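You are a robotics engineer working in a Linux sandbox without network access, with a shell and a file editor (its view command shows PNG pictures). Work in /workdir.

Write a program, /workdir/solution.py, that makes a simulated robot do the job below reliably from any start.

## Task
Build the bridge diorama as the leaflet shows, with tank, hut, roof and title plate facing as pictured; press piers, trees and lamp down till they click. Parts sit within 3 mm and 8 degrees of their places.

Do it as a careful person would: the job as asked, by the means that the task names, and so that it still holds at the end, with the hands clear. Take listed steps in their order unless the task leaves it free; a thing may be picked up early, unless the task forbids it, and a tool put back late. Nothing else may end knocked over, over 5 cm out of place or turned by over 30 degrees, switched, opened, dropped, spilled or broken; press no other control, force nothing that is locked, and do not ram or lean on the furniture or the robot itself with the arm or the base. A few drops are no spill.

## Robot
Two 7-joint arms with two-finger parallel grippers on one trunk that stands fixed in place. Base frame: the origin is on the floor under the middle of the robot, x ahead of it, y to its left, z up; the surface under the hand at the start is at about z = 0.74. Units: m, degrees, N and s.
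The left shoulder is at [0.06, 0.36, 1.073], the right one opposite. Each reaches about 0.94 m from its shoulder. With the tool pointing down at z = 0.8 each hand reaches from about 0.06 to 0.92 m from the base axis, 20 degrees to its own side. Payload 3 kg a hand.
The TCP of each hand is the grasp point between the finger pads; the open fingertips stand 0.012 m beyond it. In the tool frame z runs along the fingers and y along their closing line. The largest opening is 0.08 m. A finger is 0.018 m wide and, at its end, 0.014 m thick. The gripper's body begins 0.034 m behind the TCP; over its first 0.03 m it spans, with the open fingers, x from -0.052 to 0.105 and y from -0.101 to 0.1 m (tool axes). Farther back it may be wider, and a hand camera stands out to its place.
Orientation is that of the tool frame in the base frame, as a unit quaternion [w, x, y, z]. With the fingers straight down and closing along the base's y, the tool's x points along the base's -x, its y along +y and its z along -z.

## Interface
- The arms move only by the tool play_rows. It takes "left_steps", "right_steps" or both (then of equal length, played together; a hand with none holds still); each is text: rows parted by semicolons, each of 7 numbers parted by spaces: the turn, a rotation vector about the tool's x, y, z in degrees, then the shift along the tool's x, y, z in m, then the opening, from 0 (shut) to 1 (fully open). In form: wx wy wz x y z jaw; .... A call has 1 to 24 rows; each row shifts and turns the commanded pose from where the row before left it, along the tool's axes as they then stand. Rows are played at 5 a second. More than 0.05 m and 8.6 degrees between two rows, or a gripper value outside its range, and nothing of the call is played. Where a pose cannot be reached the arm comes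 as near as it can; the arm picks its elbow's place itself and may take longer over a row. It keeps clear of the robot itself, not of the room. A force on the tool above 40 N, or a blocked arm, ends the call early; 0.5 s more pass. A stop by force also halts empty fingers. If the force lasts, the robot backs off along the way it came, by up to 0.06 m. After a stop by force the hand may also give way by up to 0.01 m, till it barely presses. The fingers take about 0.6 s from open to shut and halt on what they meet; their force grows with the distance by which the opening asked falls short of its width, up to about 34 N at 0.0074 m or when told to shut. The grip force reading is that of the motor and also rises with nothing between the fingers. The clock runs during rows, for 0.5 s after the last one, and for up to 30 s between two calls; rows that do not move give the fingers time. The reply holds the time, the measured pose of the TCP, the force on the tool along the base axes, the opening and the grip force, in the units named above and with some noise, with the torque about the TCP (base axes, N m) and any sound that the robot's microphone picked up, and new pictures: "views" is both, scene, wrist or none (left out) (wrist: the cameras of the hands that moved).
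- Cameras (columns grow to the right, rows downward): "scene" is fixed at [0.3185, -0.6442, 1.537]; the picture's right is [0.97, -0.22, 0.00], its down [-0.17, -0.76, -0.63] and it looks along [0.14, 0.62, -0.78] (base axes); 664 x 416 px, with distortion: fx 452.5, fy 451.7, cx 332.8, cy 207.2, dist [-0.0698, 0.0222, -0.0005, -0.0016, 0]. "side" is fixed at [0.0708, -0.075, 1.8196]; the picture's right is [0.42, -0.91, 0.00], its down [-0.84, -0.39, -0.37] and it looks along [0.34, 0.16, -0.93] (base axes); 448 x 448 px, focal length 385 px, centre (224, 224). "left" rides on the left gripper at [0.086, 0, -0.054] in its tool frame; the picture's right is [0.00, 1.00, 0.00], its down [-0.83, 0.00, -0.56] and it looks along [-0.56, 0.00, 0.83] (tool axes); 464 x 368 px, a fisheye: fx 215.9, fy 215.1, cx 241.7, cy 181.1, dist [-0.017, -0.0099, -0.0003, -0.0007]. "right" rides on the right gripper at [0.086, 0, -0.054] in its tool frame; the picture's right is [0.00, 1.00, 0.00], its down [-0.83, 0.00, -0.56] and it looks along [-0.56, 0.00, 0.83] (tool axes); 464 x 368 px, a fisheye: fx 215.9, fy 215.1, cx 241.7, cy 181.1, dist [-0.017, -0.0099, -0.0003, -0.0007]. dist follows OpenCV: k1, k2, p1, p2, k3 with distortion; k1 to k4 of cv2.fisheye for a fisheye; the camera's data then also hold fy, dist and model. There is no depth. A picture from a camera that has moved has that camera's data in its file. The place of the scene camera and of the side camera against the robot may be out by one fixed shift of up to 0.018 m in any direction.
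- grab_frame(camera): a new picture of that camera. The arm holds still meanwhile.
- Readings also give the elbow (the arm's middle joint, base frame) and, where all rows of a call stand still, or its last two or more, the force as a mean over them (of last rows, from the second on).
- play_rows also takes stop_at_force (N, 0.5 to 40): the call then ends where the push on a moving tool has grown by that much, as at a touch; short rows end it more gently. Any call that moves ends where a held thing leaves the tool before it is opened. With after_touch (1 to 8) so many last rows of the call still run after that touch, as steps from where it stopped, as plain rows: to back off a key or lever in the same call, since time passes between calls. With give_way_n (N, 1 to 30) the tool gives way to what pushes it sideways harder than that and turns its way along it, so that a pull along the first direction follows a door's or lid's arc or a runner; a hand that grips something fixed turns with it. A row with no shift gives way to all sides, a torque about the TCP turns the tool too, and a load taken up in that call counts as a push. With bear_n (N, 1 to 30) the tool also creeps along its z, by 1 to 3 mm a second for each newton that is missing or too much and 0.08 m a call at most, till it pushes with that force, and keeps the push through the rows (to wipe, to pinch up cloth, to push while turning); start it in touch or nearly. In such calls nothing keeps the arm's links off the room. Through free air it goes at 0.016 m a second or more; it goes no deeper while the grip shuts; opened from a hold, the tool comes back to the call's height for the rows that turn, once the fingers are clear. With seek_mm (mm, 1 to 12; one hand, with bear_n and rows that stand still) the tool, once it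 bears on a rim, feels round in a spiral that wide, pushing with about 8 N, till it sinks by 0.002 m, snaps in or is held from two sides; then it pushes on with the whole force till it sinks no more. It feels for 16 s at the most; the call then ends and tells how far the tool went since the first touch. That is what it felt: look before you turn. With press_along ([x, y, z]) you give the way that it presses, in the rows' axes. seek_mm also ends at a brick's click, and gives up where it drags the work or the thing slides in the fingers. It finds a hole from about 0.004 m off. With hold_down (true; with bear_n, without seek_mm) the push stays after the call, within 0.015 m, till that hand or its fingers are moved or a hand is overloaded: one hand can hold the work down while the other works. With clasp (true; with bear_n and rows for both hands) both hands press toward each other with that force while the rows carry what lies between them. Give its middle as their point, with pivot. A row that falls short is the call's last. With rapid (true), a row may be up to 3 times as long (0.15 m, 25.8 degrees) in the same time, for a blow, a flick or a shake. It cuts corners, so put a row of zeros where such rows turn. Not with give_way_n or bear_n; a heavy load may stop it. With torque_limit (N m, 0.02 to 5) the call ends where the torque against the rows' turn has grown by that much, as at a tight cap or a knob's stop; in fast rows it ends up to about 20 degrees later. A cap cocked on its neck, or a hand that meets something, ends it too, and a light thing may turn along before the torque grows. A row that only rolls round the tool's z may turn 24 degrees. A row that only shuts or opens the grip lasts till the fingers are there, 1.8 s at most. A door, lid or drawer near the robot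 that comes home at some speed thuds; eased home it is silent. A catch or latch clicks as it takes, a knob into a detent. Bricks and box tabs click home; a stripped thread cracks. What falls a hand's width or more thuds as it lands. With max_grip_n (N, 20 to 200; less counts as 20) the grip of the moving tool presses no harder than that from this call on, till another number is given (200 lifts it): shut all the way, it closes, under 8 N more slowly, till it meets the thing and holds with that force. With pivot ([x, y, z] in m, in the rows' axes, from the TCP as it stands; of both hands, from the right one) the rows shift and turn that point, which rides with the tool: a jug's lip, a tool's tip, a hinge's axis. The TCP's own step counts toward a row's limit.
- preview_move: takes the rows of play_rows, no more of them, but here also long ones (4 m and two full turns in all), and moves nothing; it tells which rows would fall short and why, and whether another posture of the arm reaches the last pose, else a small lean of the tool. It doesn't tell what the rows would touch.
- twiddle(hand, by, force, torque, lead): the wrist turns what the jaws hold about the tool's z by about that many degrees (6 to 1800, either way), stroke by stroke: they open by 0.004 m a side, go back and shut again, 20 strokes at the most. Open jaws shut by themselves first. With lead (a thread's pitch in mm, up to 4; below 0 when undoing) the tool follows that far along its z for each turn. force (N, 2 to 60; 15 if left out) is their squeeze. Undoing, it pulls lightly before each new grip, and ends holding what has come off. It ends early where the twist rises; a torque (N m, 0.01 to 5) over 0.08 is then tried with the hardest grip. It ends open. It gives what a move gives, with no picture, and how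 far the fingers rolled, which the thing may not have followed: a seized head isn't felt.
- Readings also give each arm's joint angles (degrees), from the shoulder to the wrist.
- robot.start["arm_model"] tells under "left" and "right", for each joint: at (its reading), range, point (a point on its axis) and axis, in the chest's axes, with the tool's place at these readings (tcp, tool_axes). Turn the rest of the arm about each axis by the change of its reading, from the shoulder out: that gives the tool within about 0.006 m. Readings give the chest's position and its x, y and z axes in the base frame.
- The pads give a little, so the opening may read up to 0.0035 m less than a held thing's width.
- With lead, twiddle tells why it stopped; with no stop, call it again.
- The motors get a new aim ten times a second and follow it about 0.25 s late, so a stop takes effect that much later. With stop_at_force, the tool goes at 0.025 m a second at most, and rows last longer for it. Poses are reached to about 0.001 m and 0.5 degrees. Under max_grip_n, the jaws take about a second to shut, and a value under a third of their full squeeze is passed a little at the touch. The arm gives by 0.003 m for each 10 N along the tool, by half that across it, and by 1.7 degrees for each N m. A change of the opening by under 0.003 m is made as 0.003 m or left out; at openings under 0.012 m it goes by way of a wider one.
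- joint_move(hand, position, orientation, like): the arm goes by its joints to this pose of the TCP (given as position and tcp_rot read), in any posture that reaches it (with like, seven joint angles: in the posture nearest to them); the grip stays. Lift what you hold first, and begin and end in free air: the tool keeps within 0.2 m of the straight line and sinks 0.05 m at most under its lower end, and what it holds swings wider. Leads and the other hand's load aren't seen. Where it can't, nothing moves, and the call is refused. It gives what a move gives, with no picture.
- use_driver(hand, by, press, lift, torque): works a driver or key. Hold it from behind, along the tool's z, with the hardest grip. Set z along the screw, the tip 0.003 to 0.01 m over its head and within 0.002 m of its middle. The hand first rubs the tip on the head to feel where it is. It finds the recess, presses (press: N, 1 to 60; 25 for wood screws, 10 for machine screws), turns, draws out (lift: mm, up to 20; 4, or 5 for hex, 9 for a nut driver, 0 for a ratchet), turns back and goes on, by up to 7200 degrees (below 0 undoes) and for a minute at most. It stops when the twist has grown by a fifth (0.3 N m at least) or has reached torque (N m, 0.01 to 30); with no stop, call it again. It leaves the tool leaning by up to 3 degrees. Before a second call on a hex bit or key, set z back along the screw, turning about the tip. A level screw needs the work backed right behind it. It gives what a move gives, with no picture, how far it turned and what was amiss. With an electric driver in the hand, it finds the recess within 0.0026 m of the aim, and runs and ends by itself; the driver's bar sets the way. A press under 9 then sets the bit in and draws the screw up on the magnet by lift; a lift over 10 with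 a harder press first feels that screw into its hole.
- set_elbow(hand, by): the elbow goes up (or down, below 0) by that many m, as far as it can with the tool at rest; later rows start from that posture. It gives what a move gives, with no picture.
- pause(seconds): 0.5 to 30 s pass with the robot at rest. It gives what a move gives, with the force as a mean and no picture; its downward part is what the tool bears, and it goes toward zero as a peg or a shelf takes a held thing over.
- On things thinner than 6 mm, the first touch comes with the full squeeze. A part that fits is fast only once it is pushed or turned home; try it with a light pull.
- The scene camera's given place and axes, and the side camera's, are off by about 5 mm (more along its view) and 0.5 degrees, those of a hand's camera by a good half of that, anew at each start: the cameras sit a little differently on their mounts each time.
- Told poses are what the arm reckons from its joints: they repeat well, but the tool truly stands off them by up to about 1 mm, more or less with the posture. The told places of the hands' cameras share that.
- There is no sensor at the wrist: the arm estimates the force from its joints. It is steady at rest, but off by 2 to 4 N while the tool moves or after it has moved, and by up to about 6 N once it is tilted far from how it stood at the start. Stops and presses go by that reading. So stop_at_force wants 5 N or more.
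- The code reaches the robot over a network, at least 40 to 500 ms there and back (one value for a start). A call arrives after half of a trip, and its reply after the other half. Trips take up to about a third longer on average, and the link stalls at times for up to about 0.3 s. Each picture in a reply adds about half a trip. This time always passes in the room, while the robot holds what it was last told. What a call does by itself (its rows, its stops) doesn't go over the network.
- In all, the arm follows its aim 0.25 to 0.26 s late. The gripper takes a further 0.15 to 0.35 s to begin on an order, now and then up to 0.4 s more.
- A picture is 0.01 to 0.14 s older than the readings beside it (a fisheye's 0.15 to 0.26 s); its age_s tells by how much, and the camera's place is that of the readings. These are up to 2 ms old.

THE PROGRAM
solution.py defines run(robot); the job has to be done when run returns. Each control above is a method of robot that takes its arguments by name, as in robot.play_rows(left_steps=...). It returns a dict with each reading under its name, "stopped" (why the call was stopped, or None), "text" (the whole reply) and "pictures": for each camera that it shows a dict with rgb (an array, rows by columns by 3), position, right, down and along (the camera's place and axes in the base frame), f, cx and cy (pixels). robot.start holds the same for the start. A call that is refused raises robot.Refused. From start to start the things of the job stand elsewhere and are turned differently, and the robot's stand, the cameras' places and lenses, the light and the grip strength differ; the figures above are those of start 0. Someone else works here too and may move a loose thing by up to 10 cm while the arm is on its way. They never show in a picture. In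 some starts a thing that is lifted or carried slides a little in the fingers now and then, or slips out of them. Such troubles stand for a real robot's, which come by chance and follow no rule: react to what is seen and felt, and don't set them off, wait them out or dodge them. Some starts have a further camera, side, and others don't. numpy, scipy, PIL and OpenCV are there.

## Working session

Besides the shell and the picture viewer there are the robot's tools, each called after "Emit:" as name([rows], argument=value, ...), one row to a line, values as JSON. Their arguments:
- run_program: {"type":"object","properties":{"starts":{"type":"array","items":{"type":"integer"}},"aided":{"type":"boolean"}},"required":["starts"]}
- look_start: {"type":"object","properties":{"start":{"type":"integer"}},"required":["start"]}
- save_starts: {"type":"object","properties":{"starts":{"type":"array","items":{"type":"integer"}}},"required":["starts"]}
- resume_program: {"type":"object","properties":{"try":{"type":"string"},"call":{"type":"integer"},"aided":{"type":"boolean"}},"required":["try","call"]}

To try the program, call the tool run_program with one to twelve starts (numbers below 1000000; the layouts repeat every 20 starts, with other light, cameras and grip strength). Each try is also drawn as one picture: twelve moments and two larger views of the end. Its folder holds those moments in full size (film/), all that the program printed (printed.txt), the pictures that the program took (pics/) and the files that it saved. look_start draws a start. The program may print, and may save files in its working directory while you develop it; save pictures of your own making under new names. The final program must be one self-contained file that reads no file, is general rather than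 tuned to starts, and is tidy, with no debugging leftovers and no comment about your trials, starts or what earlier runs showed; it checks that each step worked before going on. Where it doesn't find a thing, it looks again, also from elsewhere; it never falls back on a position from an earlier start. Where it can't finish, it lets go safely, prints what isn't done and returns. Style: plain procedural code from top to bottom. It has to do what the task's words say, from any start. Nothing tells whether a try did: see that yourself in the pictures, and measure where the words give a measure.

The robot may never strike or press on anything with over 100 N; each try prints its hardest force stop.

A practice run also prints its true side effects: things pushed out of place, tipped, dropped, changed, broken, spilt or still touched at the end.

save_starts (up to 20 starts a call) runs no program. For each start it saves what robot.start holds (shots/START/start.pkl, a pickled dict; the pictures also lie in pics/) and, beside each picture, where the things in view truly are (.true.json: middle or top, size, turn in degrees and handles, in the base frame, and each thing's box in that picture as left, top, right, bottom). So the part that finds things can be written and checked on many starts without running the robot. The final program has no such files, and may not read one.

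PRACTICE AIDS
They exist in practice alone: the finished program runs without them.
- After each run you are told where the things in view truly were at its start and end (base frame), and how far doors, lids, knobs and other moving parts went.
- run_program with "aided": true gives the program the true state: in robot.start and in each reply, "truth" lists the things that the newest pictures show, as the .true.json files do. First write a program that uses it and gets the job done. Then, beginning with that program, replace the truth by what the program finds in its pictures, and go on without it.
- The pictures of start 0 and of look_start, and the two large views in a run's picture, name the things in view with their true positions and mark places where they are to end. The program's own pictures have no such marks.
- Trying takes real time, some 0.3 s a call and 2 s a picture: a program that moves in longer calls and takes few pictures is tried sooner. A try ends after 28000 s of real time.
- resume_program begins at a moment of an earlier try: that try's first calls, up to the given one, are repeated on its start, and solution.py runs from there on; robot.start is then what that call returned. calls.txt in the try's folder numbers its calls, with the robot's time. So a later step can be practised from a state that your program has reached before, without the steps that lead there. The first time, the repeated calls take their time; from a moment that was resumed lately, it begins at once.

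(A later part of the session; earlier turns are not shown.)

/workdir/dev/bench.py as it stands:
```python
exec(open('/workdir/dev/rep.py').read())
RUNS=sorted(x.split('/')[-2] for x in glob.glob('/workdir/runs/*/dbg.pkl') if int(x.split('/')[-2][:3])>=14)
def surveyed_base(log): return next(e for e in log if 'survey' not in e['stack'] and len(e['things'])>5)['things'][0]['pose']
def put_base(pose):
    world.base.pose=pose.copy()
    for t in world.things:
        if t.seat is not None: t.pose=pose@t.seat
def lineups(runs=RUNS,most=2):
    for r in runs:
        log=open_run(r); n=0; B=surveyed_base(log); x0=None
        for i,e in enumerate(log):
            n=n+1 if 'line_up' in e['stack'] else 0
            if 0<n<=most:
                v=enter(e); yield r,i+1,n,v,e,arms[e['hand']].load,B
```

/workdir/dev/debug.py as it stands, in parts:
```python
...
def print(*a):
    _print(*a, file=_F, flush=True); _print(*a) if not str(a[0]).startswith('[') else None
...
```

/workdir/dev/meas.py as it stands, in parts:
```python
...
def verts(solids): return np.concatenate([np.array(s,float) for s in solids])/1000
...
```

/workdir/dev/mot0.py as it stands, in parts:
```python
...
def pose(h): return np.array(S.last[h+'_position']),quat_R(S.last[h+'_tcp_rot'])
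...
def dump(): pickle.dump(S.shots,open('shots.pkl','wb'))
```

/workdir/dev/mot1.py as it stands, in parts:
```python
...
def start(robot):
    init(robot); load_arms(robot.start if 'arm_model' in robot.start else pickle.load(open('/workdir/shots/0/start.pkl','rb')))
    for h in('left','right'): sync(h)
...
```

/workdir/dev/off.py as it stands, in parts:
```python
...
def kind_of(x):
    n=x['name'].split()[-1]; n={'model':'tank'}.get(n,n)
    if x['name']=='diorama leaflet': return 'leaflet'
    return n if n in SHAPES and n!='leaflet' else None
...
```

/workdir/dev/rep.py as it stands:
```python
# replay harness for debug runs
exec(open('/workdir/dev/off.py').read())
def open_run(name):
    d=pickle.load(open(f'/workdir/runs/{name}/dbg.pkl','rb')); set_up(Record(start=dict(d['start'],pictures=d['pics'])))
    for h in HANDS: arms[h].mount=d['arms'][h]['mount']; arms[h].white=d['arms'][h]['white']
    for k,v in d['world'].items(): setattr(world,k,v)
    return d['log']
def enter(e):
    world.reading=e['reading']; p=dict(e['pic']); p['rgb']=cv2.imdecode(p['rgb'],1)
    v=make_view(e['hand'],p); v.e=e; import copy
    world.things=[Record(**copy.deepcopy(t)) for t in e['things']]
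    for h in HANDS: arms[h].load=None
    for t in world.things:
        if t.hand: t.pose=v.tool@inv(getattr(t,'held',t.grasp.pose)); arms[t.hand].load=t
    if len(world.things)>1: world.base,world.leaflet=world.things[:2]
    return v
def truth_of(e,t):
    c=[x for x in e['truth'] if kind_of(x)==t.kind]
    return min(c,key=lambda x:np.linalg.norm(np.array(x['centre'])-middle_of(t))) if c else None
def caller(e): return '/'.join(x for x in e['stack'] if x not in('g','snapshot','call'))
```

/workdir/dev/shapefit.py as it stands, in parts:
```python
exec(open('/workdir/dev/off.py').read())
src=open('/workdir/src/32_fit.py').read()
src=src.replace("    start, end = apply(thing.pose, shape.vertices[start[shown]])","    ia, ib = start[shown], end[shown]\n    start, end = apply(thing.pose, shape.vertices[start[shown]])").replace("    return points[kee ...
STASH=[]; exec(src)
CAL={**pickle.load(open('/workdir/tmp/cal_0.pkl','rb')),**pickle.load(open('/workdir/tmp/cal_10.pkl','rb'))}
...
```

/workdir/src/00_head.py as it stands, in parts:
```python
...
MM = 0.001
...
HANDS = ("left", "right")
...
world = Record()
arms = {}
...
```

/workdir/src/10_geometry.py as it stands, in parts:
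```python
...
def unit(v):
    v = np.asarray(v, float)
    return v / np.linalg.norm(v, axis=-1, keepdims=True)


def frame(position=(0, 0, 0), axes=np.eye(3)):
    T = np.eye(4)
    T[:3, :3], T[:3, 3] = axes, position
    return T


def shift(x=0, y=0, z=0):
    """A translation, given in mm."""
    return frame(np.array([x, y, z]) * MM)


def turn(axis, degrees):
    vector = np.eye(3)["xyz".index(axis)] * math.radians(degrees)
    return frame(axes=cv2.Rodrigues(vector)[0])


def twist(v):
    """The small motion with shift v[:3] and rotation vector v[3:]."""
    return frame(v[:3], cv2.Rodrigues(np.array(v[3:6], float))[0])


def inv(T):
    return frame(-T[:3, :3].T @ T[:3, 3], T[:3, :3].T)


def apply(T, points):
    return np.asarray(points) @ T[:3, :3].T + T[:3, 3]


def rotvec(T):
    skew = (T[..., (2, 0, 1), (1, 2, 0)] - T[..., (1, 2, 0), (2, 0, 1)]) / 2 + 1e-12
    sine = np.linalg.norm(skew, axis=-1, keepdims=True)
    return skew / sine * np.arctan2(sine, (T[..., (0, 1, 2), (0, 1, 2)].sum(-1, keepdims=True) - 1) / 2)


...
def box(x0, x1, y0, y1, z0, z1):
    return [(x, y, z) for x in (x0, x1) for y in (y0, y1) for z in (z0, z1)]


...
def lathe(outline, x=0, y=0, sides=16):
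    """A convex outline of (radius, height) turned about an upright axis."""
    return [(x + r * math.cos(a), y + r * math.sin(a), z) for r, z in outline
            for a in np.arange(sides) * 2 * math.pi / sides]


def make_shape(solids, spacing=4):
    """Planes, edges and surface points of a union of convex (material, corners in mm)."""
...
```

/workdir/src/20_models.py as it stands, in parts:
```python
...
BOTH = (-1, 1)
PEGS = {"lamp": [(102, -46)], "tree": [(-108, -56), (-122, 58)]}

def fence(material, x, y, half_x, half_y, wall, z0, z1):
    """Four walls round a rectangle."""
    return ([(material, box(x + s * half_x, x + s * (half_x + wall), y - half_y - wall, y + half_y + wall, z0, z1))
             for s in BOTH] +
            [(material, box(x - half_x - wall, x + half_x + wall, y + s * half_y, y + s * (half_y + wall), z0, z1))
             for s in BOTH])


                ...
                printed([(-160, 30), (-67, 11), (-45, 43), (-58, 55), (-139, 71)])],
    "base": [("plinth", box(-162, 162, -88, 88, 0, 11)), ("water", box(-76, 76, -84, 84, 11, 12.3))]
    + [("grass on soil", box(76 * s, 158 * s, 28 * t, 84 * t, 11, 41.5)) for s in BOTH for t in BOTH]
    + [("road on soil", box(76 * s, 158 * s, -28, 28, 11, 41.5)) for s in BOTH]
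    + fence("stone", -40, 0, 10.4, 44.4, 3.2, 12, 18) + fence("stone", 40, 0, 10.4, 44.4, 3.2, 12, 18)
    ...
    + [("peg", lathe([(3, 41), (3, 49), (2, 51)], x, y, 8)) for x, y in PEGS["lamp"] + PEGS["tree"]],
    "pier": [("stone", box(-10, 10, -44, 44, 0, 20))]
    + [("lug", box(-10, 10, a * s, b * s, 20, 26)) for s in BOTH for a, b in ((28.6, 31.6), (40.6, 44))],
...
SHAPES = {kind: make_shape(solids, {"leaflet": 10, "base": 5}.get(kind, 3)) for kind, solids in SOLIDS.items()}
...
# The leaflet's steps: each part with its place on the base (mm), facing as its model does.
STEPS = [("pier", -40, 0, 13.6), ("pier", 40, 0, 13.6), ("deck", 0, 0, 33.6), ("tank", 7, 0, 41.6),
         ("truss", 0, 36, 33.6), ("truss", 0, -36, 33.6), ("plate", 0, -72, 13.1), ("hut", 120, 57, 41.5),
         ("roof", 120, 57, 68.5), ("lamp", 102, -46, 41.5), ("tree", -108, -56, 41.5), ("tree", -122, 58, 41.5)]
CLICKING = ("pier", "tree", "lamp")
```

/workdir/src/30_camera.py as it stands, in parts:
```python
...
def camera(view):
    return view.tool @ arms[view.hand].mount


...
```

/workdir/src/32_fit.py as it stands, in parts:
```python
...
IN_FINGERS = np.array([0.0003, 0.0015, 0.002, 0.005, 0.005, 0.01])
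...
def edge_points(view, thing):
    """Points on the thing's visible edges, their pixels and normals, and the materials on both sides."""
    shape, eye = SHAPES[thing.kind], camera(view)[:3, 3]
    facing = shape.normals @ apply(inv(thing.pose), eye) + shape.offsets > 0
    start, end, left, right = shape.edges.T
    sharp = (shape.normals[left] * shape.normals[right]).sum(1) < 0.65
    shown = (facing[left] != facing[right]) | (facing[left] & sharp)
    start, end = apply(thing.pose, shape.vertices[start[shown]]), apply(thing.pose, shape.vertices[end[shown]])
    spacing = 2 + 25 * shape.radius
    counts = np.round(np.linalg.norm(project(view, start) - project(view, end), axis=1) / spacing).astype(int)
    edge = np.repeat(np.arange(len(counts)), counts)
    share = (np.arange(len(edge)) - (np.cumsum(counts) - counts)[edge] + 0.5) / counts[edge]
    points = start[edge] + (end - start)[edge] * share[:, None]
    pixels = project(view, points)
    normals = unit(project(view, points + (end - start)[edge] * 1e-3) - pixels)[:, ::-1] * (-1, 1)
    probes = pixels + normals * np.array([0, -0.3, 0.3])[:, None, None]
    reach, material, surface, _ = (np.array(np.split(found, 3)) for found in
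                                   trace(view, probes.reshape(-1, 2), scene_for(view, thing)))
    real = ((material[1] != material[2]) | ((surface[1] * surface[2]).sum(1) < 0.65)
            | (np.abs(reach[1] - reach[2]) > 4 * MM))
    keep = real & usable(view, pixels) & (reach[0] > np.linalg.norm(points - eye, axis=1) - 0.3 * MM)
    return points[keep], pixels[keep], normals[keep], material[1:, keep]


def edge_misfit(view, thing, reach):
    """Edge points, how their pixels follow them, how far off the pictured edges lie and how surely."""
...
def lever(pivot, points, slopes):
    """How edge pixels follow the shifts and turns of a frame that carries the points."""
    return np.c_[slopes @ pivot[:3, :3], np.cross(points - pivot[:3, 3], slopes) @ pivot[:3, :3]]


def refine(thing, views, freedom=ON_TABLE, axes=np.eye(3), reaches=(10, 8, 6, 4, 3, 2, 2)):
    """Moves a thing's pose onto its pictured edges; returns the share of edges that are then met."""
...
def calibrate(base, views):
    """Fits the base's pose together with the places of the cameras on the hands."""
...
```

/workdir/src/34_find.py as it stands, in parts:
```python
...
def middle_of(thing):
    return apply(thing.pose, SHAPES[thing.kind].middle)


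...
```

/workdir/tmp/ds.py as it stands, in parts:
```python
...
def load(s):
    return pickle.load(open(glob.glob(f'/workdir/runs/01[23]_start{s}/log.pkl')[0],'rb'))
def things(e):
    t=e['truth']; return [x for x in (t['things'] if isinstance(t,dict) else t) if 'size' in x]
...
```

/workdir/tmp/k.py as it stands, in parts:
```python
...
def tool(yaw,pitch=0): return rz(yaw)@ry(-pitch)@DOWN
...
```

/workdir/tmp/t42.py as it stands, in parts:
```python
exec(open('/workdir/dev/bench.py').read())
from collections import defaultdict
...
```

View /workdir/tmp/b.png

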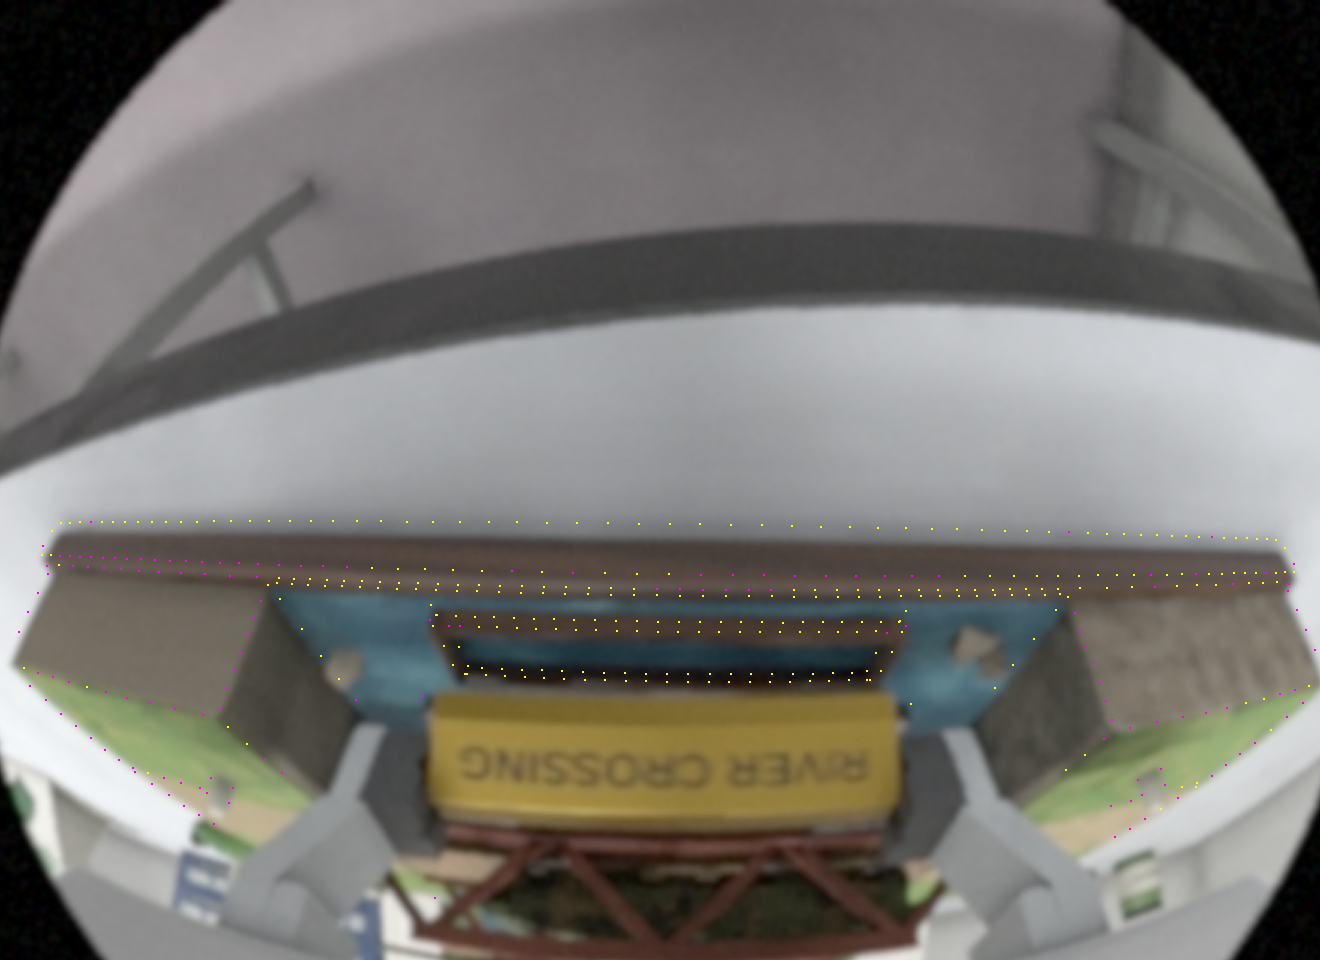

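```bash
cd /workdir; export OMP_NUM_THREADS=1 OPENBLAS_NUM_THREADS=1; sed -n 74,92p runs/016_start15/log.txt | cut -c1-170; head -1 runs/016_start15/log.txt | cut -c150-300; cat > tmp/t43.py <<'E'
exec(open('/workdir/dev/bench.py').read())
src=open('/workdir/src/32_fit.py').read()
src=src.replace("    start, end = apply(thing.pose, shape.vertices[start[shown]])","    ia, ib = start[shown], end[shown]\n    start, end = apply(thing.pose, shape.vertices[start[shown]])").replace("    return points[keep], pixels[keep]","    STASH[:] = ia[edge][keep], ib[edge][keep], share[keep]\n    return points[keep], pixels[keep]")
STASH=[]; exec(src)
def base(p):
    return ([("plinth", box(-p['lx0'], p['lx0'], -p['ly0'], p['ly0'], p['z0'], p['pl'])), ("water", box(-p['bx'], p['bx'], -p['wy'], p['wy'], 10, p['wt']))]
    + [("grass on soil", box(p['bx'] * s, p['ox'] * s, p['rd'] * t, p['by'] * t, 10, p['bt'])) for s in BOTH for t in BOTH]
    + [("road on soil", box(p['bx'] * s, p['ox'] * s, -p['rd'], p['rd'], 10, p['bt'])) for s in BOTH]
    + fence("stone", -p['px'], 0, p['sx'], p['sy'], p['sw'], 12, p['st']) + fence("stone", p['px'], 0, p['sx'], p['sy'], p['sw'], 12, p['st'])
    + fence("plinth", p['qx0'], p['qy0'], p['qx'], p['qy'], p['qw'], 12, p['qt'])
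    + [("stone", box(p['hx']-p['hw'], p['hx']+p['hw'], p['hy']-p['hw'], p['hy']+p['hw'], 40, p['ht']))]
    + [("peg", lathe([(3, 40), (3, 49), (2, 51)], x, y, 8)) for x, y in ((p['lx'],p['ly']),(p['ax'],p['ay']),(p['cx'],p['cy']))])
par=dict(lx0=162,ly0=88,z0=0.5,pl=12,bx=76,wy=84,wt=13.5,ox=158,rd=28,by=84,bt=42,px=40,sx=10.45,sy=44.45,sw=3,st=18,qx0=0,qy0=-72,qx=38.6,qy=7.4,qw=2.4,qt=17,hx=120,hy=57,hw=14.6,ht=46.6,lx=102,ly=-46,ax=-108,ay=-56,cx=-122,cy=58)
G=[]
for r in '014_start0 014_start1 015_start4 016_start0 016_start5 016_start14 016_start15 016_start16 016_start17 016_start8 016_start12 016_start13'.split():
    log=open_run(r); B=surveyed_base(log); n=0; vs=[]
    for i,e in enumerate(log):
        n=n+1 if 'line_up' in e['stack'] else 0
        cal='survey' in e['stack'] and 'look_at' in e['stack']
        if cal or 0<n<=2:
            v=enter(e); v.things=world.things; v.cal=cal; v.n=n; v.kind=arms[v.hand].load.kind if n else ''; v.pic=i+1; v.d=np.zeros(3); del v.e
            if sum(u.kind==v.kind for u in vs)<4 or cal: vs.append(v)
    G.append(Record(r=r,arms=dict(arms),pose=B,views=vs,m0={h:arms[h].mount.copy() for h in HANDS}))
keys=list(par); n=len(keys); verts=lambda p:np.concatenate([np.array(s,float) for _,s in base(p)])*MM
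for R in (5,4,3,3,2,2,2,2):
    SHAPES['base']=make_shape(base(par),5); V=verts(par); dV=[(verts({**par,k:par[k]+.01})-V)/.01 for k in keys]
    H=np.eye(n)*3; b=np.zeros(n); keep=[]; sup=[]
    for g in G:
        arms.update(g.arms); m=6+3*len(g.views)+12
        pri=np.r_[np.zeros(n),np.array([.02,.02,1e-6,1e-6,1e-6,.3])**-2,np.full(3*len(g.views),(.12*MM)**-2),np.tile(np.repeat([0.004,0.006],3),2)**-2]
        Hg=np.diag(pri); bg=np.zeros(n+m); piv=frame(apply(g.pose,SHAPES['base'].middle))
        for i,v in enumerate(g.views):
            world.things=v.things; world.base=t=v.things[0]; put_base(frame(v.d)@g.pose); bg[n+6+3*i:n+9+3*i]-=v.d*pri[n+6]
            P,sl,off,w=edge_misfit(v,t,R)
            if not len(P): continue
            ia,ib,sh=STASH; J=np.zeros((len(P),n+m)); sup.append(w.mean())
            for j,d in enumerate(dV): J[:,j]=(((d[ia]+(d[ib]-d[ia])*sh[:,None])@t.pose[:3,:3].T)*sl).sum(1)
            J[:,n:n+6]=lever(piv,P,sl); J[:,n+6+3*i:n+9+3*i]=sl
            k=n+m-12+6*HANDS.index(v.hand); J[:,k:k+6]=-lever(camera(v),P,sl)
            Hg+=(J.T*w)@J; bg+=(J.T*w)@off
        Ci=np.linalg.inv(Hg[n:,n:]); B=Hg[:n,n:]; H+=Hg[:n,:n]-B@Ci@B.T; b+=bg[:n]-B@Ci@bg[n:]; keep.append((Ci,B,bg[n:],piv))
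    x=np.linalg.solve(H,b)
    for k,d in zip(keys,x): par[k]+=d
    for g,(Ci,B,bg,piv) in zip(G,keep):
        y=Ci@(bg-B.T@x); g.pose=piv@twist(y[:6])@inv(piv)@g.pose
        for v,d in zip(g.views,y[6:-12].reshape(-1,3)): v.d=v.d+d
        for h,c in zip(HANDS,y[-12:].reshape(2,6)): g.arms[h].mount=g.arms[h].mount@twist(c)
    print(R,np.mean(sup).round(3),flush=True)
print({k:round(float(v),2) for k,v in par.items()})
for g in G:
    print(g.r,*[f"{h[0]} {(inv(g.m0[h])@g.arms[h].mount)[:3,3]/MM} {np.degrees(rotvec(inv(g.m0[h])@g.arms[h].mount))}" for h in HANDS],'d sd',np.std([v.d/MM for v in g.views],0),'max',np.abs([v.d/MM for v in g.views]).max().round(1))
pickle.dump({g.r:(g.pose,{h:g.arms[h].mount for h in HANDS}) for g in G},open('/workdir/tmp/cal_near.pkl','wb'))
E
time python3 tmp/t43.py
```

```text
[237 369s p44]     base est-true [-0.7 -0.8  0.5] yaw -0.6 tilt 0.0/0
[237 369s p44]   SEATED truss True TRUE on base [ -0.6 -36.3] foot 34.0 mid 51.0 yaw 179.0 tilt 0
[237 369s p44] PLAN plate cpu 0.7: insert r 0.2 w76 tilt15 at [ 523.4 -133.1] gcost 0.3 > r 1.7 w76 tilt15 at [394.   88.7]
[242 377s p45]   spot plate True cpu 0.3 est-true [-0.4  0.3  0.3] yaw -0.7 tilt 0.0/0
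[242 377s p45]   facing True est-true [-0.4  0.3  0.3] yaw -0.7 tilt 0.0/0
[246 384s p45]   pick True gap 75.0
[250 391s p46]   load gap 75.0 slid [ 0.4  0.6 -0. ] est-true [ 1.   0.2 -0.3] yaw -1.1 tilt 0.6/0
[250 391s p46]     base est-true [ 1.5 -0.1  0.5] yaw -0.7 tilt 0.0/0
[253 395s p47]   load gap 75.0 slid [0.2 0.4 0.8] est-true [0.4 0.7 0.8] yaw -0.2 tilt 0.5/1
[253 395s p47]     base est-true [3.5 0.9 0.5] yaw -0.7 tilt 0.0/0
[255 398s p47]     TAP plate height 6.6 F [ 0.4  0.7 -0.8] TRUE off base-axes [-3.5  2.1  6.6] tap-axes [2.0 3.5] yaw 0.0 tilt 0
[258 400s p48]   load gap 75.0 slid [0.3 0.5 0.9] est-true [0.6 0.7 0.3] yaw -0.8 tilt 0.2/0
[258 400s p48]     base est-true [3.4 1.1 0.5] yaw -0.6 tilt 0.0/0
[260 403s p48]     TAP plate height 6.4 F [ 0.7  1.4 -0.9] TRUE off base-axes [-2.4  1.2  5.6] tap-axes [1.2 2.4] yaw 0.0 tilt 1
[263 405s p49]   load gap 75.0 slid [0.2 0.5 0.9] est-true [ 0.8 -0.3  0.7] yaw -0.7 tilt 0.2/0
[263 405s p49]     base est-true [3.9 1.4 0.5] yaw -0.6 tilt 0.0/0
[265 408s p49]     TAP plate height 6.7 F [1.8 0.9 0.6] TRUE off base-axes [-3.6  3.   6.6] tap-axes [3.0 3.7] yaw 0.0 tilt 0
[268 410s p50]   load gap 75.0 slid [0.4 0.5 0.9] est-true [1.3 0.7 0.5] yaw -0.2 tilt 0.2/0
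[268 410s p50]     base est-true [3.5 1.4 0.5] yaw -0.6 tilt 0.0/0
ft': array([ 3.5,  0.2, -3.7]), 'right': array([ 2. , -1.9, -1.6])}
5 0.554
4 0.601
3 0.58
3 0.583
2 0.53
2 0.529
2 0.529
2 0.529
{'lx0': 161.89, 'ly0': 88.03, 'z0': 2.73, 'pl': 11.93, 'bx': 76.78, 'wy': 84.05, 'wt': 12.64, 'ox': 158.03, 'rd': 27.73, 'by': 84.05, 'bt': 42.1, 'px': 39.96, 'sx': 10.79, 'sy': 44.88, 'sw': 2.62, 'st': 18.84, 'qx0': -0.13, 'qy0': -72.05, 'qx': 38.22, 'qy': 7.26, 'qw': 2.88, 'qt': 18.63, 'hx': 120.01, 'hy': 56.9, 'hw': 14.2, 'ht': 46.96, 'lx': 101.89, 'ly': -46.05, 'ax': -108.2, 'ay': -56.15, 'cx': -122.13, 'cy': 57.93}
014_start0 l [-0.16 -0.7  -0.8 ] [-0.18  0.02  0.21] r [ 0.21 -0.19 -0.78] [-0.09 -0.05  0.12] d sd [0.14 0.05 0.05] max 0.3
014_start1 l [-0.63 -0.98 -0.91] [-0.26  0.17 -0.36] r [-3.29 -0.56 -0.27] [-0.22  0.43 -0.41] d sd [0.13 0.28 0.1 ] max 0.5
015_start4 l [-0.03 -0.53 -0.41] [-0.11 -0.01 -0.03] r [-0.55 -0.98 -0.95] [-0.23  0.17  0.01] d sd [0.13 0.14 0.07] max 0.3
016_start0 l [ 0.68 -0.03 -0.77] [-0.04 -0.21  0.56] r [ 0.96 -0.18 -0.65] [-0.11 -0.19  0.56] d sd [0.15 0.1  0.06] max 0.4
016_start5 l [-1.13 -0.13 -0.83] [-0.03  0.22 -0.51] r [-0.94  0.68 -0.49] [ 0.07  0.21 -0.49] d sd [0.13 0.14 0.06] max 0.3
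016_start14 l [-0.39 -0.57 -0.56] [-0.15  0.07 -0.34] r [-1.42  0.03 -0.57] [-0.04  0.29 -0.27] d sd [0.1  0.07 0.06] max 0.3
016_start15 l [ 0.15 -0.03 -0.45] [-0.01 -0.02 -0.3 ] r [-0.58 -0.83 -0.8 ] [-0.18  0.1  -0.34] d sd [0.1  0.09 0.07] max 0.3
016_start16 l [-0.61 -0.2  -0.9 ] [-0.01  0.17 -0.01] r [ 0.66  0.65 -0.27] [ 0.06 -0.08 -0.01] d sd [0.22 0.23 0.07] max 0.5
016_start17 l [ 0.65 -0.28 -0.43] [-0.07 -0.13  0.03] r [-0.82 -0.47 -0.83] [-0.11  0.1   0.  ] d sd [0.18 0.15 0.07] max 0.5
016_start8 l [ 0.72 -0.43 -0.63] [-0.1  -0.22  0.3 ] r [-0.44 -0.03 -0.83] [-0.07  0.    0.34] d sd [0.13 0.09 0.06] max 0.3
016_start12 l [ 0.78 -0.33 -0.41] [-0.11 -0.21  0.52] r [ 0.04 -0.51 -0.95] [-0.14 -0.02  0.44] d sd [0.15 0.08 0.07] max 0.3
016_start13 l [-0.12 -0.61 -0.74] [-0.15 -0.01 -0.15] r [-0.72 -0.13 -0.8 ] [-0.06  0.15 -0.15] d sd [0.1  0.09 0.06] max 0.2
real	0m58.432s
user	0m51.024s
sys	0m7.280s
```

```bash
cd /workdir; export OMP_NUM_THREADS=1 OPENBLAS_NUM_THREADS=1; cat > tmp/t44.py <<'E'
exec(open('/workdir/dev/bench.py').read())
log=open_run('016_start0'); seen={}
for e in log:
    for x in e['truth']:
        k=kind_of(x)
        if k and x['tilt']<2: seen.setdefault(k,x)
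for k,x in seen.items(): print(k,{a:b for a,b in x.items() if a not in('box','name')},np.ptp(SHAPES[k].vertices,axis=0)/MM)
E
python3 tmp/t44.py; ls tmp/*.py | wc -l; grep -l "shapefit(" tmp/*.py; cat tmp/t11.py tmp/t13.py 2>/dev/null | head -60
```

```text
base {'centre': [0.466, 0.149, 0.765], 'size': [0.324, 0.176, 0.051], 'yaw': -93.0, 'tilt': 0, 'foot_top_z': [0.74, 0.791]} [324. 176.  51.]
truss {'centre': [0.638, 0.405, 0.757], 'size': [0.15, 0.008, 0.034], 'yaw': -76.0, 'tilt': 0, 'foot_top_z': [0.74, 0.774]} [150.    8.   33.7]
deck {'centre': [0.441, 0.447, 0.745], 'size': [0.15, 0.056, 0.011], 'yaw': -94.0, 'tilt': 0, 'foot_top_z': [0.74, 0.751]} [150.   56.   10.6]
hut {'centre': [0.282, 0.052, 0.757], 'size': [0.036, 0.036, 0.034], 'yaw': -152.0, 'tilt': 0, 'foot_top_z': [0.74, 0.774]} [36.2 36.1 34. ]
roof {'centre': [0.645, -0.266, 0.751], 'size': [0.042, 0.044, 0.023], 'yaw': -112.0, 'tilt': 0, 'foot_top_z': [0.74, 0.763]} [42.  44.4 23.2]
plate {'centre': [0.355, -0.346, 0.749], 'size': [0.076, 0.014, 0.019], 'yaw': -151.0, 'tilt': 0, 'foot_top_z': [0.74, 0.759]} [76.  14.  18.7]
tank {'centre': [0.354, -0.264, 0.757], 'size': [0.134, 0.05, 0.033], 'yaw': 169.0, 'tilt': 0, 'foot_top_z': [0.74, 0.773]} [133.4  50.   32.2]
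leaflet {'centre': [0.762, 0.089, 0.873], 'size': [0.42, 0.193, 0.265], 'yaw': -90.0, 'tilt': 0, 'foot_top_z': [0.74, 1.005]} [420. 193. 265.]
pier {'centre': [0.422, 0.625, 0.823], 'size': [0.02, 0.088, 0.026], 'yaw': 180.0, 'tilt': 1, 'foot_top_z': [0.809, 0.837]} [20. 88. 26.]
lamp {'centre': [0.351, -0.08, 0.843], 'size': [0.02, 0.02, 0.067], 'yaw': 21.0, 'tilt': 1, 'foot_top_z': [0.81, 0.877]} [20. 20. 67.]
tree {'centre': [0.42, -0.141, 0.779], 'size': [0.027, 0.027, 0.079], 'yaw': 30.0, 'tilt': 0, 'foot_top_z': [0.74, 0.819]} [28. 28. 79.]
52
tmp/t12.py
tmp/t13.py
exec(open('/workdir/dev/off.py').read())
CAL={}; ims=[]
for s in range(int(sys.argv[1]),int(sys.argv[2])):
    vs=open_start(s); whiten(vs); bv=[v for v in vs if v.tag=='base']
    B=[t for t in set_world(bv[0].e) if t.kind=='base'][0]; T0=B.pose.copy(); world.things=[B]
    B.pose=B.pose@shift(3,-3)@turn('z',1)
    t0=time.process_time(); calibrate(B,bv); dt=time.process_time()-t0
    D=inv(T0)@B.pose; per=[]
    for v in bv:
        b=Record(**vars(B)); sup=refine(b,[v],np.array([.02,.02,.02,1e-6,1e-6,.3]),reaches=(2,2)); E=(b.pose-B.pose)[:3,3]*1000; per.append([*E,sup])
    per=np.array(per)
    print(s,len(bv),f'{dt:.1f}s','base err',(B.pose-T0)[:2,3]*1000,np.degrees(rotvec(D))[2:],*[np.r_[(inv(arms[h].told_mount)@arms[h].mount)[:3,3]*1000,np.degrees(rotvec(inv(arms[h].told_mount)@arms[h].mount))] for h in HANDS],'view sd',per[:,:3].std(0),'sup',per[:,3].mean().round(2))
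    CAL[s]=dict(base=B.pose,**{h:arms[h].mount for h in HANDS}); ims.append(show(bv[1],B,n=640))
pickle.dump(CAL,open(f'/workdir/tmp/cal_{sys.argv[1]}.pkl','wb'))
if sys.argv[1]=='0': mont(ims[:6],'/workdir/tmp/a.png',3)
exec(open('/workdir/dev/shapefit.py').read())
def tree(p): return [("bark", lathe([(p['f'], 0), (p['f'], p['fh'])])), ("bark", lathe([(p['s'], 2), (p['s'], p['sh']), (p['k'], p['kh'])], sides=8)),("bark", lathe([(p['k'], 10), (p['k'], 22)], sides=8)),
  ("leaves", lathe([(p['r0'], p['z0']), (p['r1'], 27), (p['r2'], 35), (p['r3'], 53), (p['r4'], 63), (p['r5'], 71), (p['r6'], 79)], sides=12))]
G=groups('tree'); shapefit('tree',tree,dict(f=12,fh=3,s=6,sh=10,k=3.3,kh=15,r0=8,z0=21,r1=12.6,r2=13.9,r3=13.7,r4=11.8,r5=8.4,r6=2),G)
def lamp(p): return [("iron", lathe([(p['f'], 0), (p['f'], p['fh'])])), ("iron", lathe([(p['s'], 2), (p['s'], p['sh']), (p['k'], p['kh'])], sides=12)),("iron", lathe([(p['k'], 10), (p['k2'], 54)], sides=8)), ("glow", lathe([(p['g0'], p['gz']), (p['g1'], p['cz'])], sides=12)),("iron", lathe([(p['c'], p['cz']), (p['c'], p['cz']+.7), (0.3, 67)], sides=12))]
G=groups('lamp'); shapefit('lamp',lamp,dict(f=9.9,fh=3,s=6.8,sh=15,k=2.35,kh=19,k2=1.65,g0=2.9,gz=52,g1=5.6,cz=62.3,c=6.7),G)
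def roof(p): return [("tile", prism("x", -p['l'], p['l'], [(-p['w'], p['a']), (p['w'], p['a']), (p['w'], p['b']), (0, p['t']), (-p['w'], p['b'])])),("tile", box(-14.5, 14.5, -14.5, 14.5, 0, 8))]
G=groups('roof'); shapefit('roof',roof,dict(l=21,w=22,a=6,b=8.7,t=23),G)
def plate(p): return [("brass", prism("x", -p['l'], p['l'], [(p['w'], 0), (-p['w'], 0), (-p['w'], p['a']), (p['b'], p['t']), (p['w'], p['t'])]))]
shapefit('plate',plate,dict(l=38,w=7,a=5,b=-2,t=19),groups('plate'))
def deck(p): return [("wood", box(-p['l'], p['l'], -p['w'], p['w'], 0, p['h']))] + [("wood", box(-p['l'], p['l'], p['k'] * s, p['w'] * s, 4, p['t'])) for s in BOTH]
shapefit('deck',deck,dict(l=75,w=28,h=8,k=26,t=11),groups('deck'))
def pier(p): return [("stone", box(-10, 10, -p['l'], p['l'], 0, p['h']))]+ [("stone", box(-p['x'], p['x'], a * s, b * s, 18, p['t'])) for s in BOTH for a, b in ((p['a'], p['b']), (p['c'], p['l']))]
shapefit('pier',pier,dict(x=10,l=44,h=20,t=26,a=28.6,b=31.6,c=40.6),groups('pier'))
def truss(p):
    st=lambda x0,x1: prism("y", -p['sy'], p['sy'], [(x0 - p['sx'], 5), (x0 + p['sx'], 5), (x1 + p['sx'], 31), (x1 - p['sx'], 31)])
    return [("steel", box(-p['l'], p['l'], -p['w'], p['w'], 0, p['h'])), ("steel", box(-p['L'], p['L'], -p['W'], p['W'], p['a'], p['t']))]+ [("steel", st(a * s, b * s)) for s in BOTH for a, b in ((p['x0'], p['x1']), (p['x2'], p['x1']), (p['x2'], 0))]
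shapefit('truss',truss,dict(l=75,w=4,h=7,L=52,W=2.5,a=29.5,t=34,sx=1.5,sy=1.9,x0=73,x1=48.5,x2=24),groups('truss'))
```

```bash
cd /workdir; export OMP_NUM_THREADS=1 OPENBLAS_NUM_THREADS=1; cp -r src src_bak2; python3 - <<'E'
p='/workdir/src/20_models.py'; s=open(p).read()
a=s.index('    "base": [("plinth"'); b=s.index('    "pier": [("stone"')
s=s[:a]+'''    "base": [("plinth", box(-162, 162, -88, 88, 2.7, 12)), ("plinth", box(-145, 145, -70, 70, 0, 2.7)),
             ("water", box(-76.8, 76.8, -84, 84, 12, 12.7)), ("stone", box(105.7, 134.3, 42.7, 71.3, 42, 47))]
    + [("grass on soil", box(76.8 * s, 158 * s, 27.8 * t, 84 * t, 12, 42)) for s in BOTH for t in BOTH]
    + [("road on soil", box(76.8 * s, 158 * s, -27.8, 27.8, 12, 42)) for s in BOTH]
    + fence("stone", -40, 0, 10.7, 44.8, 2.7, 12, 18.8) + fence("stone", 40, 0, 10.7, 44.8, 2.7, 12, 18.8)
    + fence("plinth", 0, -72, 38.3, 7.3, 2.9, 12, 18.7)
    + [("peg", lathe([(3, 42), (3, 49), (2, 51)], x, y, 8)) for x, y in PEGS],
'''+s[b:]
s=s.replace('PEGS = {"lamp": [(102, -46)], "tree": [(-108, -56), (-122, 58)]}','PEGS = [(102, -46), (-108, -56), (-122, 58)]')
a=s.index('STEPS = ['); b=s.index('CLICKING')
s=s[:a]+'''STEPS = [("pier", -40, 0, 14), ("pier", 40, 0, 14), ("deck", 0, 0, 34), ("tank", 7, 0, 42),
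         ("truss", 0, 36, 34), ("truss", 0, -36, 34), ("plate", 0, -72, 13.8), ("hut", 120, 57, 42),
         ("roof", 120, 57, 69), ("lamp", 102, -46, 42), ("tree", -108, -56, 42), ("tree", -122, 58, 42)]
'''+s[b:]
open(p,'w').write(s)
E
grep -n PEGS src/*.py
cat > tmp/t45.py <<'E'
exec(open('/workdir/dev/bench.py').read())
C=pickle.load(open('/workdir/tmp/cal_near.pkl','rb'))
for r in C:
    log=open_run(r); B=surveyed_base(log); vs=[(enter(e),'look_at' in e['stack']) for e in log if 'survey' in e['stack']]
    enter(log[len(vs)-1]); x=truth_of(log[len(vs)-1],world.base); print(r,'true',(apply(C[r][0],(0,0,0))-x['centre'])[:2]/MM,round(math.degrees(math.atan2(C[r][0][1,0],C[r][0][0,0]))-x['yaw'],2))
    for name,use in (('near',[v for v,n in vs if n]),('all ',[v for v,n in vs])):
        for h in HANDS: arms[h].mount=arms[h].told_mount
        world.base.pose=B@shift(2,-2)@turn('z',.5); calibrate(world.base,use); D=inv(C[r][0])@world.base.pose
        print('   ',name,D[:2,3]/MM,np.degrees(rotvec(D))[2:],*[f"{h[0]} {(inv(C[r][1][h])@arms[h].mount)[:3,3]/MM} {np.degrees(rotvec(inv(C[r][1][h])@arms[h].mount))}" for h in HANDS])
E
time python3 tmp/t45.py
```

```text
src/20_models.py:35:PEGS = [(102, -46), (-108, -56), (-122, 58)]
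src/20_models.py:65:    + [("peg", lathe([(3, 42), (3, 49), (2, 51)], x, y, 8)) for x, y in PEGS],
014_start0 true [0.3  0.05] 0.72
    near [-0.01 -0.09] [0.21] l [ 0.19  0.26 -0.04] [ 0.03 -0.02 -0.29] r [-0.36 -0.12  0.01] [-0.02  0.07 -0.2 ]
    all  [0.03 0.01] [-0.29] l [ 0.58  0.86 -0.06] [ 0.16 -0.12  0.17] r [ 0.45 -0.17  0.05] [-0.04 -0.08  0.29]
014_start1 true [-0.21  0.41] 0.06
    near [-0.09 -0.35] [-0.53] l [0.25 1.01 0.29] [ 0.16 -0.12  0.47] r [ 3.13  0.57 -0.42] [ 0.14 -0.4   0.49]
    all  [-0.19 -0.25] [-0.15] l [ 0.31  0.65 -0.01] [ 0.09 -0.1   0.05] r [ 2.8   0.06 -0.44] [ 0.03 -0.28  0.18]
015_start4 true [-0.43 -0.01] 0.25
    near [ 0.11 -0.06] [-0.09] l [ 0.25  0.38 -0.18] [ 0.03 -0.03  0.05] r [0.53 0.61 0.05] [ 0.11 -0.16  0.02]
    all  [ 0.07 -0.08] [-0.09] l [ 0.15  0.21 -0.16] [-0.02 -0.01  0.07] r [-0.11  0.8  -0.03] [ 0.16 -0.01  0.04]
016_start0 true [0.28 0.19] 0.4
    near [-0.   -0.13] [0.62] l [-0.58 -0.44 -0.05] [-0.11  0.2  -0.61] r [-1.05 -0.14 -0.09] [-0.01  0.2  -0.62]
    all  [ 0.05 -0.  ] [0.04] l [-0.17  0.34 -0.12] [ 0.05  0.09 -0.07] r [-0.13 -0.29 -0.04] [-0.05  0.03 -0.06]
016_start5 true [-0.16 -0.22] -0.06
    near [0.13 0.24] [-0.52] l [ 1.26 -0.02  0.14] [-0.06 -0.24  0.48] r [ 0.97 -0.66 -0.26] [-0.12 -0.21  0.45]
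    all  [0.2  0.12] [-0.07] l [0.73 0.1  0.2 ] [-0.03 -0.12  0.02] r [ 0.2  -0.68 -0.29] [-0.11 -0.05  0.03]
016_start14 true [-0.16 -0.5 ] 0.46
    near [-0.05  0.01] [-0.35] l [ 0.67  0.18 -0.15] [ 0.01 -0.13  0.29] r [ 1.38  0.06 -0.04] [-0.01 -0.29  0.24]
    all  [-0.   -0.06] [-0.09] l [ 0.3   0.19 -0.16] [ 0.01 -0.04  0.07] r [ 0.62  0.07 -0.07] [-0.01 -0.12  0.02]
016_start15 true [-0.47 -0.21] -0.27
    near [-0.16  0.25] [-0.3] l [ 0.31 -0.3  -0.25] [-0.11 -0.07  0.27] r [ 0.51  0.43 -0.04] [ 0.06 -0.09  0.32]
    all  [-0.16  0.2 ] [-0.1] l [ 0.16  0.15 -0.29] [-0.01 -0.03  0.09] r [ 0.29  0.5  -0.02] [ 0.08 -0.05  0.1 ]
016_start16 true [-0.18  0.38] 0.19
    near [0.52 0.37] [-0.05] l [ 0.67 -0.34  0.07] [-0.14 -0.17 -0.02] r [-0.64 -0.69 -0.44] [-0.11  0.07 -0.02]
    all  [0.52 0.37] [-0.18] l [0.7  0.   0.05] [-0.06 -0.17  0.06] r [-0.6  -1.33 -0.35] [-0.26  0.08  0.13]
016_start17 true [-0.92 -0.3 ] 0.15
    near [-0.38  0.36] [0.1] l [-0.46 -0.31 -0.34] [-0.1   0.08 -0.09] r [ 0.79  0.11 -0.09] [-0.   -0.09 -0.08]
    all  [-0.35  0.37] [0.12] l [-0.44 -0.26 -0.33] [-0.09  0.08 -0.06] r [ 0.72  0.27 -0.11] [ 0.04 -0.08 -0.15]
016_start8 true [ 0.77 -0.47] -0.31
    near [-0.11 -0.11] [0.34] l [-0.42  0.08 -0.07] [-0.03  0.18 -0.33] r [0.2  0.09 0.09] [ 0.    0.04 -0.34]
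    all  [-0.14 -0.05] [-0.01] l [ 0.27  0.62 -0.12] [ 0.1   0.01 -0.01] r [0.85 0.29 0.08] [ 0.03 -0.12 -0.03]
016_start12 true [0.44 0.15] 0.47
    near [0.05 0.17] [0.5] l [-0.62 -0.07 -0.28] [-0.03  0.18 -0.56] r [-0.27  0.12  0.04] [ 0.02  0.06 -0.49]
    all  [0.01 0.  ] [-0.03] l [-0.05  0.46 -0.33] [ 0.08  0.04 -0.04] r [0.4  0.12 0.07] [ 0.01 -0.06  0.02]
016_start13 true [-0.31 -0.13] 0.52
    near [0.1  0.11] [-0.08] l [0.2  0.22 0.01] [ 0.03 -0.01  0.05] r [ 0.33 -0.   -0.04] [-0.01 -0.08  0.07]
    all  [0.12 0.11] [-0.08] l [ 0.2   0.27 -0.04] [ 0.03 -0.01  0.07] r [ 0.43  0.12 -0.03] [ 0.02 -0.1   0.04]
real	0m28.795s
user	0m27.825s
sys	0m0.786s
```

```bash
cd /workdir; export OMP_NUM_THREADS=1 OPENBLAS_NUM_THREADS=1; cat >> dev/bench.py <<'E'
def recal(log):
    vs=[enter(e) for e in log if 'survey' in e['stack']]; B=surveyed_base(log)
    for h in HANDS: arms[h].mount=arms[h].told_mount
    world.base.pose=B.copy(); calibrate(world.base,vs); return world.base.pose.copy()
_open=open_run; _CAL={}
def open_run(r):
    import os
    log=_open(r); f=f'/workdir/tmp/recal_{r}.pkl'
    if not os.path.exists(f): B=recal(log); pickle.dump((B,{h:arms[h].mount for h in HANDS}),open(f,'wb'))
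    _CAL['B'],m=pickle.load(open(f,'rb'))
    for h in HANDS: arms[h].mount=m[h]
    return log
STATIC='014_start0 014_start1 015_start4 016_start0 016_start5 016_start14 016_start15 016_start16 016_start17 016_start8 016_start12 016_start13 016_start18 016_start19'.split()
E
cat > tmp/t42.py <<'E'
exec(open('/workdir/dev/bench.py').read())
from collections import defaultdict
R=defaultdict(list)
for r,i,n,v,e,p,B in lineups(STATIC):
    B=_CAL['B']; xb=truth_of(e,world.base); xp=truth_of(e,p)
    if not xb or not xp or xp['tilt']>10 or np.linalg.norm(middle_of(p)-xp['centre'])>.02: continue
    put_base(B); m=refine(world.base,[v]); at=apply(inv(B),middle_of(p)); at[2]=0
    db=(apply(world.base.pose,at)-apply(B,at))/MM
    ax=np.array([np.cross(unit(v.tool[:3,1]*(1,1,0)),(0,0,1)),unit(v.tool[:3,1]*(1,1,0))])
    p.pose=v.tool@inv(p.grasp.pose); e0=(middle_of(p)-xp['centre'])/MM
    level = unit(np.cross(v.tool[:3, 1], (0, 0, 1))); refine(p,[v],IN_FINGERS,np.array([level, np.cross((0, 0, 1), level), (0, 0, 1)]).T); e1=(middle_of(p)-xp['centre'])/MM
    R[p.kind,n].append([*ax@db,*ax@e0,*ax@e1,*ax@(e1-db),m,e1[2]])
    if n==2 and np.abs(ax@(e1-db)).max()>1.7: print(r,i,p.kind,np.array(R[p.kind,n][-1]))
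for k in sorted(R):
    a=np.array(R[k]); print(k,len(a),'base',a[:,:2].mean(0),a[:,:2].std(0),'open',a[:,2:4].mean(0),a[:,2:4].std(0),'fit',a[:,4:6].mean(0),a[:,4:6].std(0),'rel',a[:,6:8].mean(0),a[:,6:8].std(0),'met',a[:,8].min().round(2),'z',a[:,9].mean().round(1),a[:,9].std().round(1))
E
time python3 tmp/t42.py
```

```text
014_start1 51 plate [ 0.03  1.13  2.65  0.13  2.62  0.12  2.59 -1.    0.37 -1.36]
016_start17 33 pier [-0.73 -0.9   1.07 -1.01  1.67 -0.83  2.39  0.08  0.53  0.65]
016_start17 38 pier [-1.05 -0.59  0.82 -1.45  0.95 -1.16  2.01 -0.57  0.59  0.5 ]
016_start18 29 deck [ 0.17  0.63  6.89  0.53  6.03  0.39  5.86 -0.25  0.35  0.01]
('deck', 1) 13 base [0.46 0.06] [0.59 0.46] open [ 0.83 -0.03] [1.9  0.51] fit [0.89 0.29] [1.59 0.51] rel [0.43 0.23] [1.55 0.47] met 0.32 z 0.7 0.3
('deck', 2) 13 base [0.6  0.12] [0.64 0.36] open [0.93 0.04] [1.92 0.4 ] fit [0.85 0.28] [1.62 0.3 ] rel [0.25 0.16] [1.66 0.29] met 0.33 z 0.8 0.4
('hut', 1) 11 base [-0.07  0.2 ] [0.47 0.64] open [0.32 0.28] [0.92 0.49] fit [0.28 0.59] [0.63 0.66] rel [0.35 0.39] [0.42 0.27] met 0.57 z 0.3 0.4
('hut', 2) 11 base [0.21 0.43] [0.59 0.59] open [0.44 0.36] [0.91 0.67] fit [0.44 0.49] [0.53 0.65] rel [0.23 0.06] [0.48 0.48] met 0.45 z 0.3 0.4
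('lamp', 1) 11 base [-0.31  0.25] [0.37 0.49] open [-0.25  0.22] [0.48 0.58] fit [-0.27  0.58] [0.45 0.76] rel [0.04 0.33] [0.44 0.46] met 0.5 z 0.5 0.6
('lamp', 2) 11 base [-0.14  0.26] [0.44 0.46] open [-0.4   0.27] [0.47 0.77] fit [-0.43  0.41] [0.47 0.77] rel [-0.29  0.14] [0.6  0.48] met 0.51 z 0.7 0.5
('pier', 1) 27 base [0.02 0.21] [0.34 0.43] open [0.26 0.02] [0.46 0.47] fit [0.61 0.32] [0.35 0.52] rel [0.59 0.11] [0.44 0.42] met 0.58 z -0.1 0.5
('pier', 2) 27 base [0.07 0.38] [0.36 0.55] open [0.63 0.06] [0.69 0.53] fit [0.77 0.31] [0.58 0.56] rel [ 0.7  -0.07] [0.67 0.32] met 0.51 z -0.2 0.6
('plate', 1) 24 base [0.23 0.08] [0.34 0.34] open [ 0.19 -0.16] [0.62 0.35] fit [0.4  0.17] [0.57 0.34] rel [0.17 0.09] [0.55 0.27] met 0.45 z 0.2 0.4
('plate', 2) 24 base [0.54 0.42] [0.41 0.51] open [0.46 0.09] [0.73 0.26] fit [0.57 0.33] [0.65 0.33] rel [ 0.03 -0.09] [0.8  0.63] met 0.26 z 0.5 0.6
('roof', 1) 11 base [-0.04  0.11] [0.4  0.34] open [0.3  0.07] [0.56 0.43] fit [0.41 0.34] [0.52 0.51] rel [0.45 0.23] [0.64 0.33] met 0.52 z 0.7 0.2
('roof', 2) 11 base [0.11 0.15] [0.44 0.43] open [0.54 0.05] [0.7  0.47] fit [0.59 0.27] [0.56 0.49] rel [0.48 0.12] [0.61 0.44] met 0.41 z 0.5 0.3
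('tank', 1) 17 base [0.09 0.35] [0.36 0.56] open [0.07 0.25] [0.67 0.44] fit [0.14 0.59] [0.65 0.54] rel [0.05 0.24] [0.5  0.46] met 0.4 z 0.1 0.3
('tank', 2) 17 base [0.12 0.43] [0.44 0.62] open [0.05 0.22] [0.45 0.48] fit [-0.05  0.4 ] [0.48 0.56] rel [-0.18 -0.03] [0.58 0.3 ] met 0.31 z 0.1 0.4
('tree', 1) 22 base [0.02 0.37] [0.6  0.67] open [-0.01  0.14] [0.58 0.52] fit [-0.02  0.45] [0.53 0.72] rel [-0.04  0.09] [0.61 0.47] met 0.51 z 0.3 0.6
('tree', 2) 22 base [0.21 0.5 ] [0.54 0.75] open [0.26 0.33] [0.67 0.72] fit [0.23 0.49] [0.62 0.72] rel [ 0.02 -0.01] [0.74 0.4 ] met 0.51 z 0.2 0.5
('truss', 1) 26 base [ 0.09 -0.12] [0.52 0.4 ] open [ 0.28 -0.05] [0.64 0.54] fit [0.34 0.07] [0.59 0.46] rel [0.25 0.19] [0.58 0.44] met 0.47 z 0.4 0.8
('truss', 2) 26 base [-0.05  0.05] [0.54 0.41] open [ 0.18 -0.11] [0.73 0.7 ] fit [0.21 0.04] [0.65 0.6 ] rel [ 0.26 -0.  ] [0.41 0.46] met 0.43 z 0.2 0.7
real	1m29.549s
user	1m25.762s
sys	0m3.540s
```

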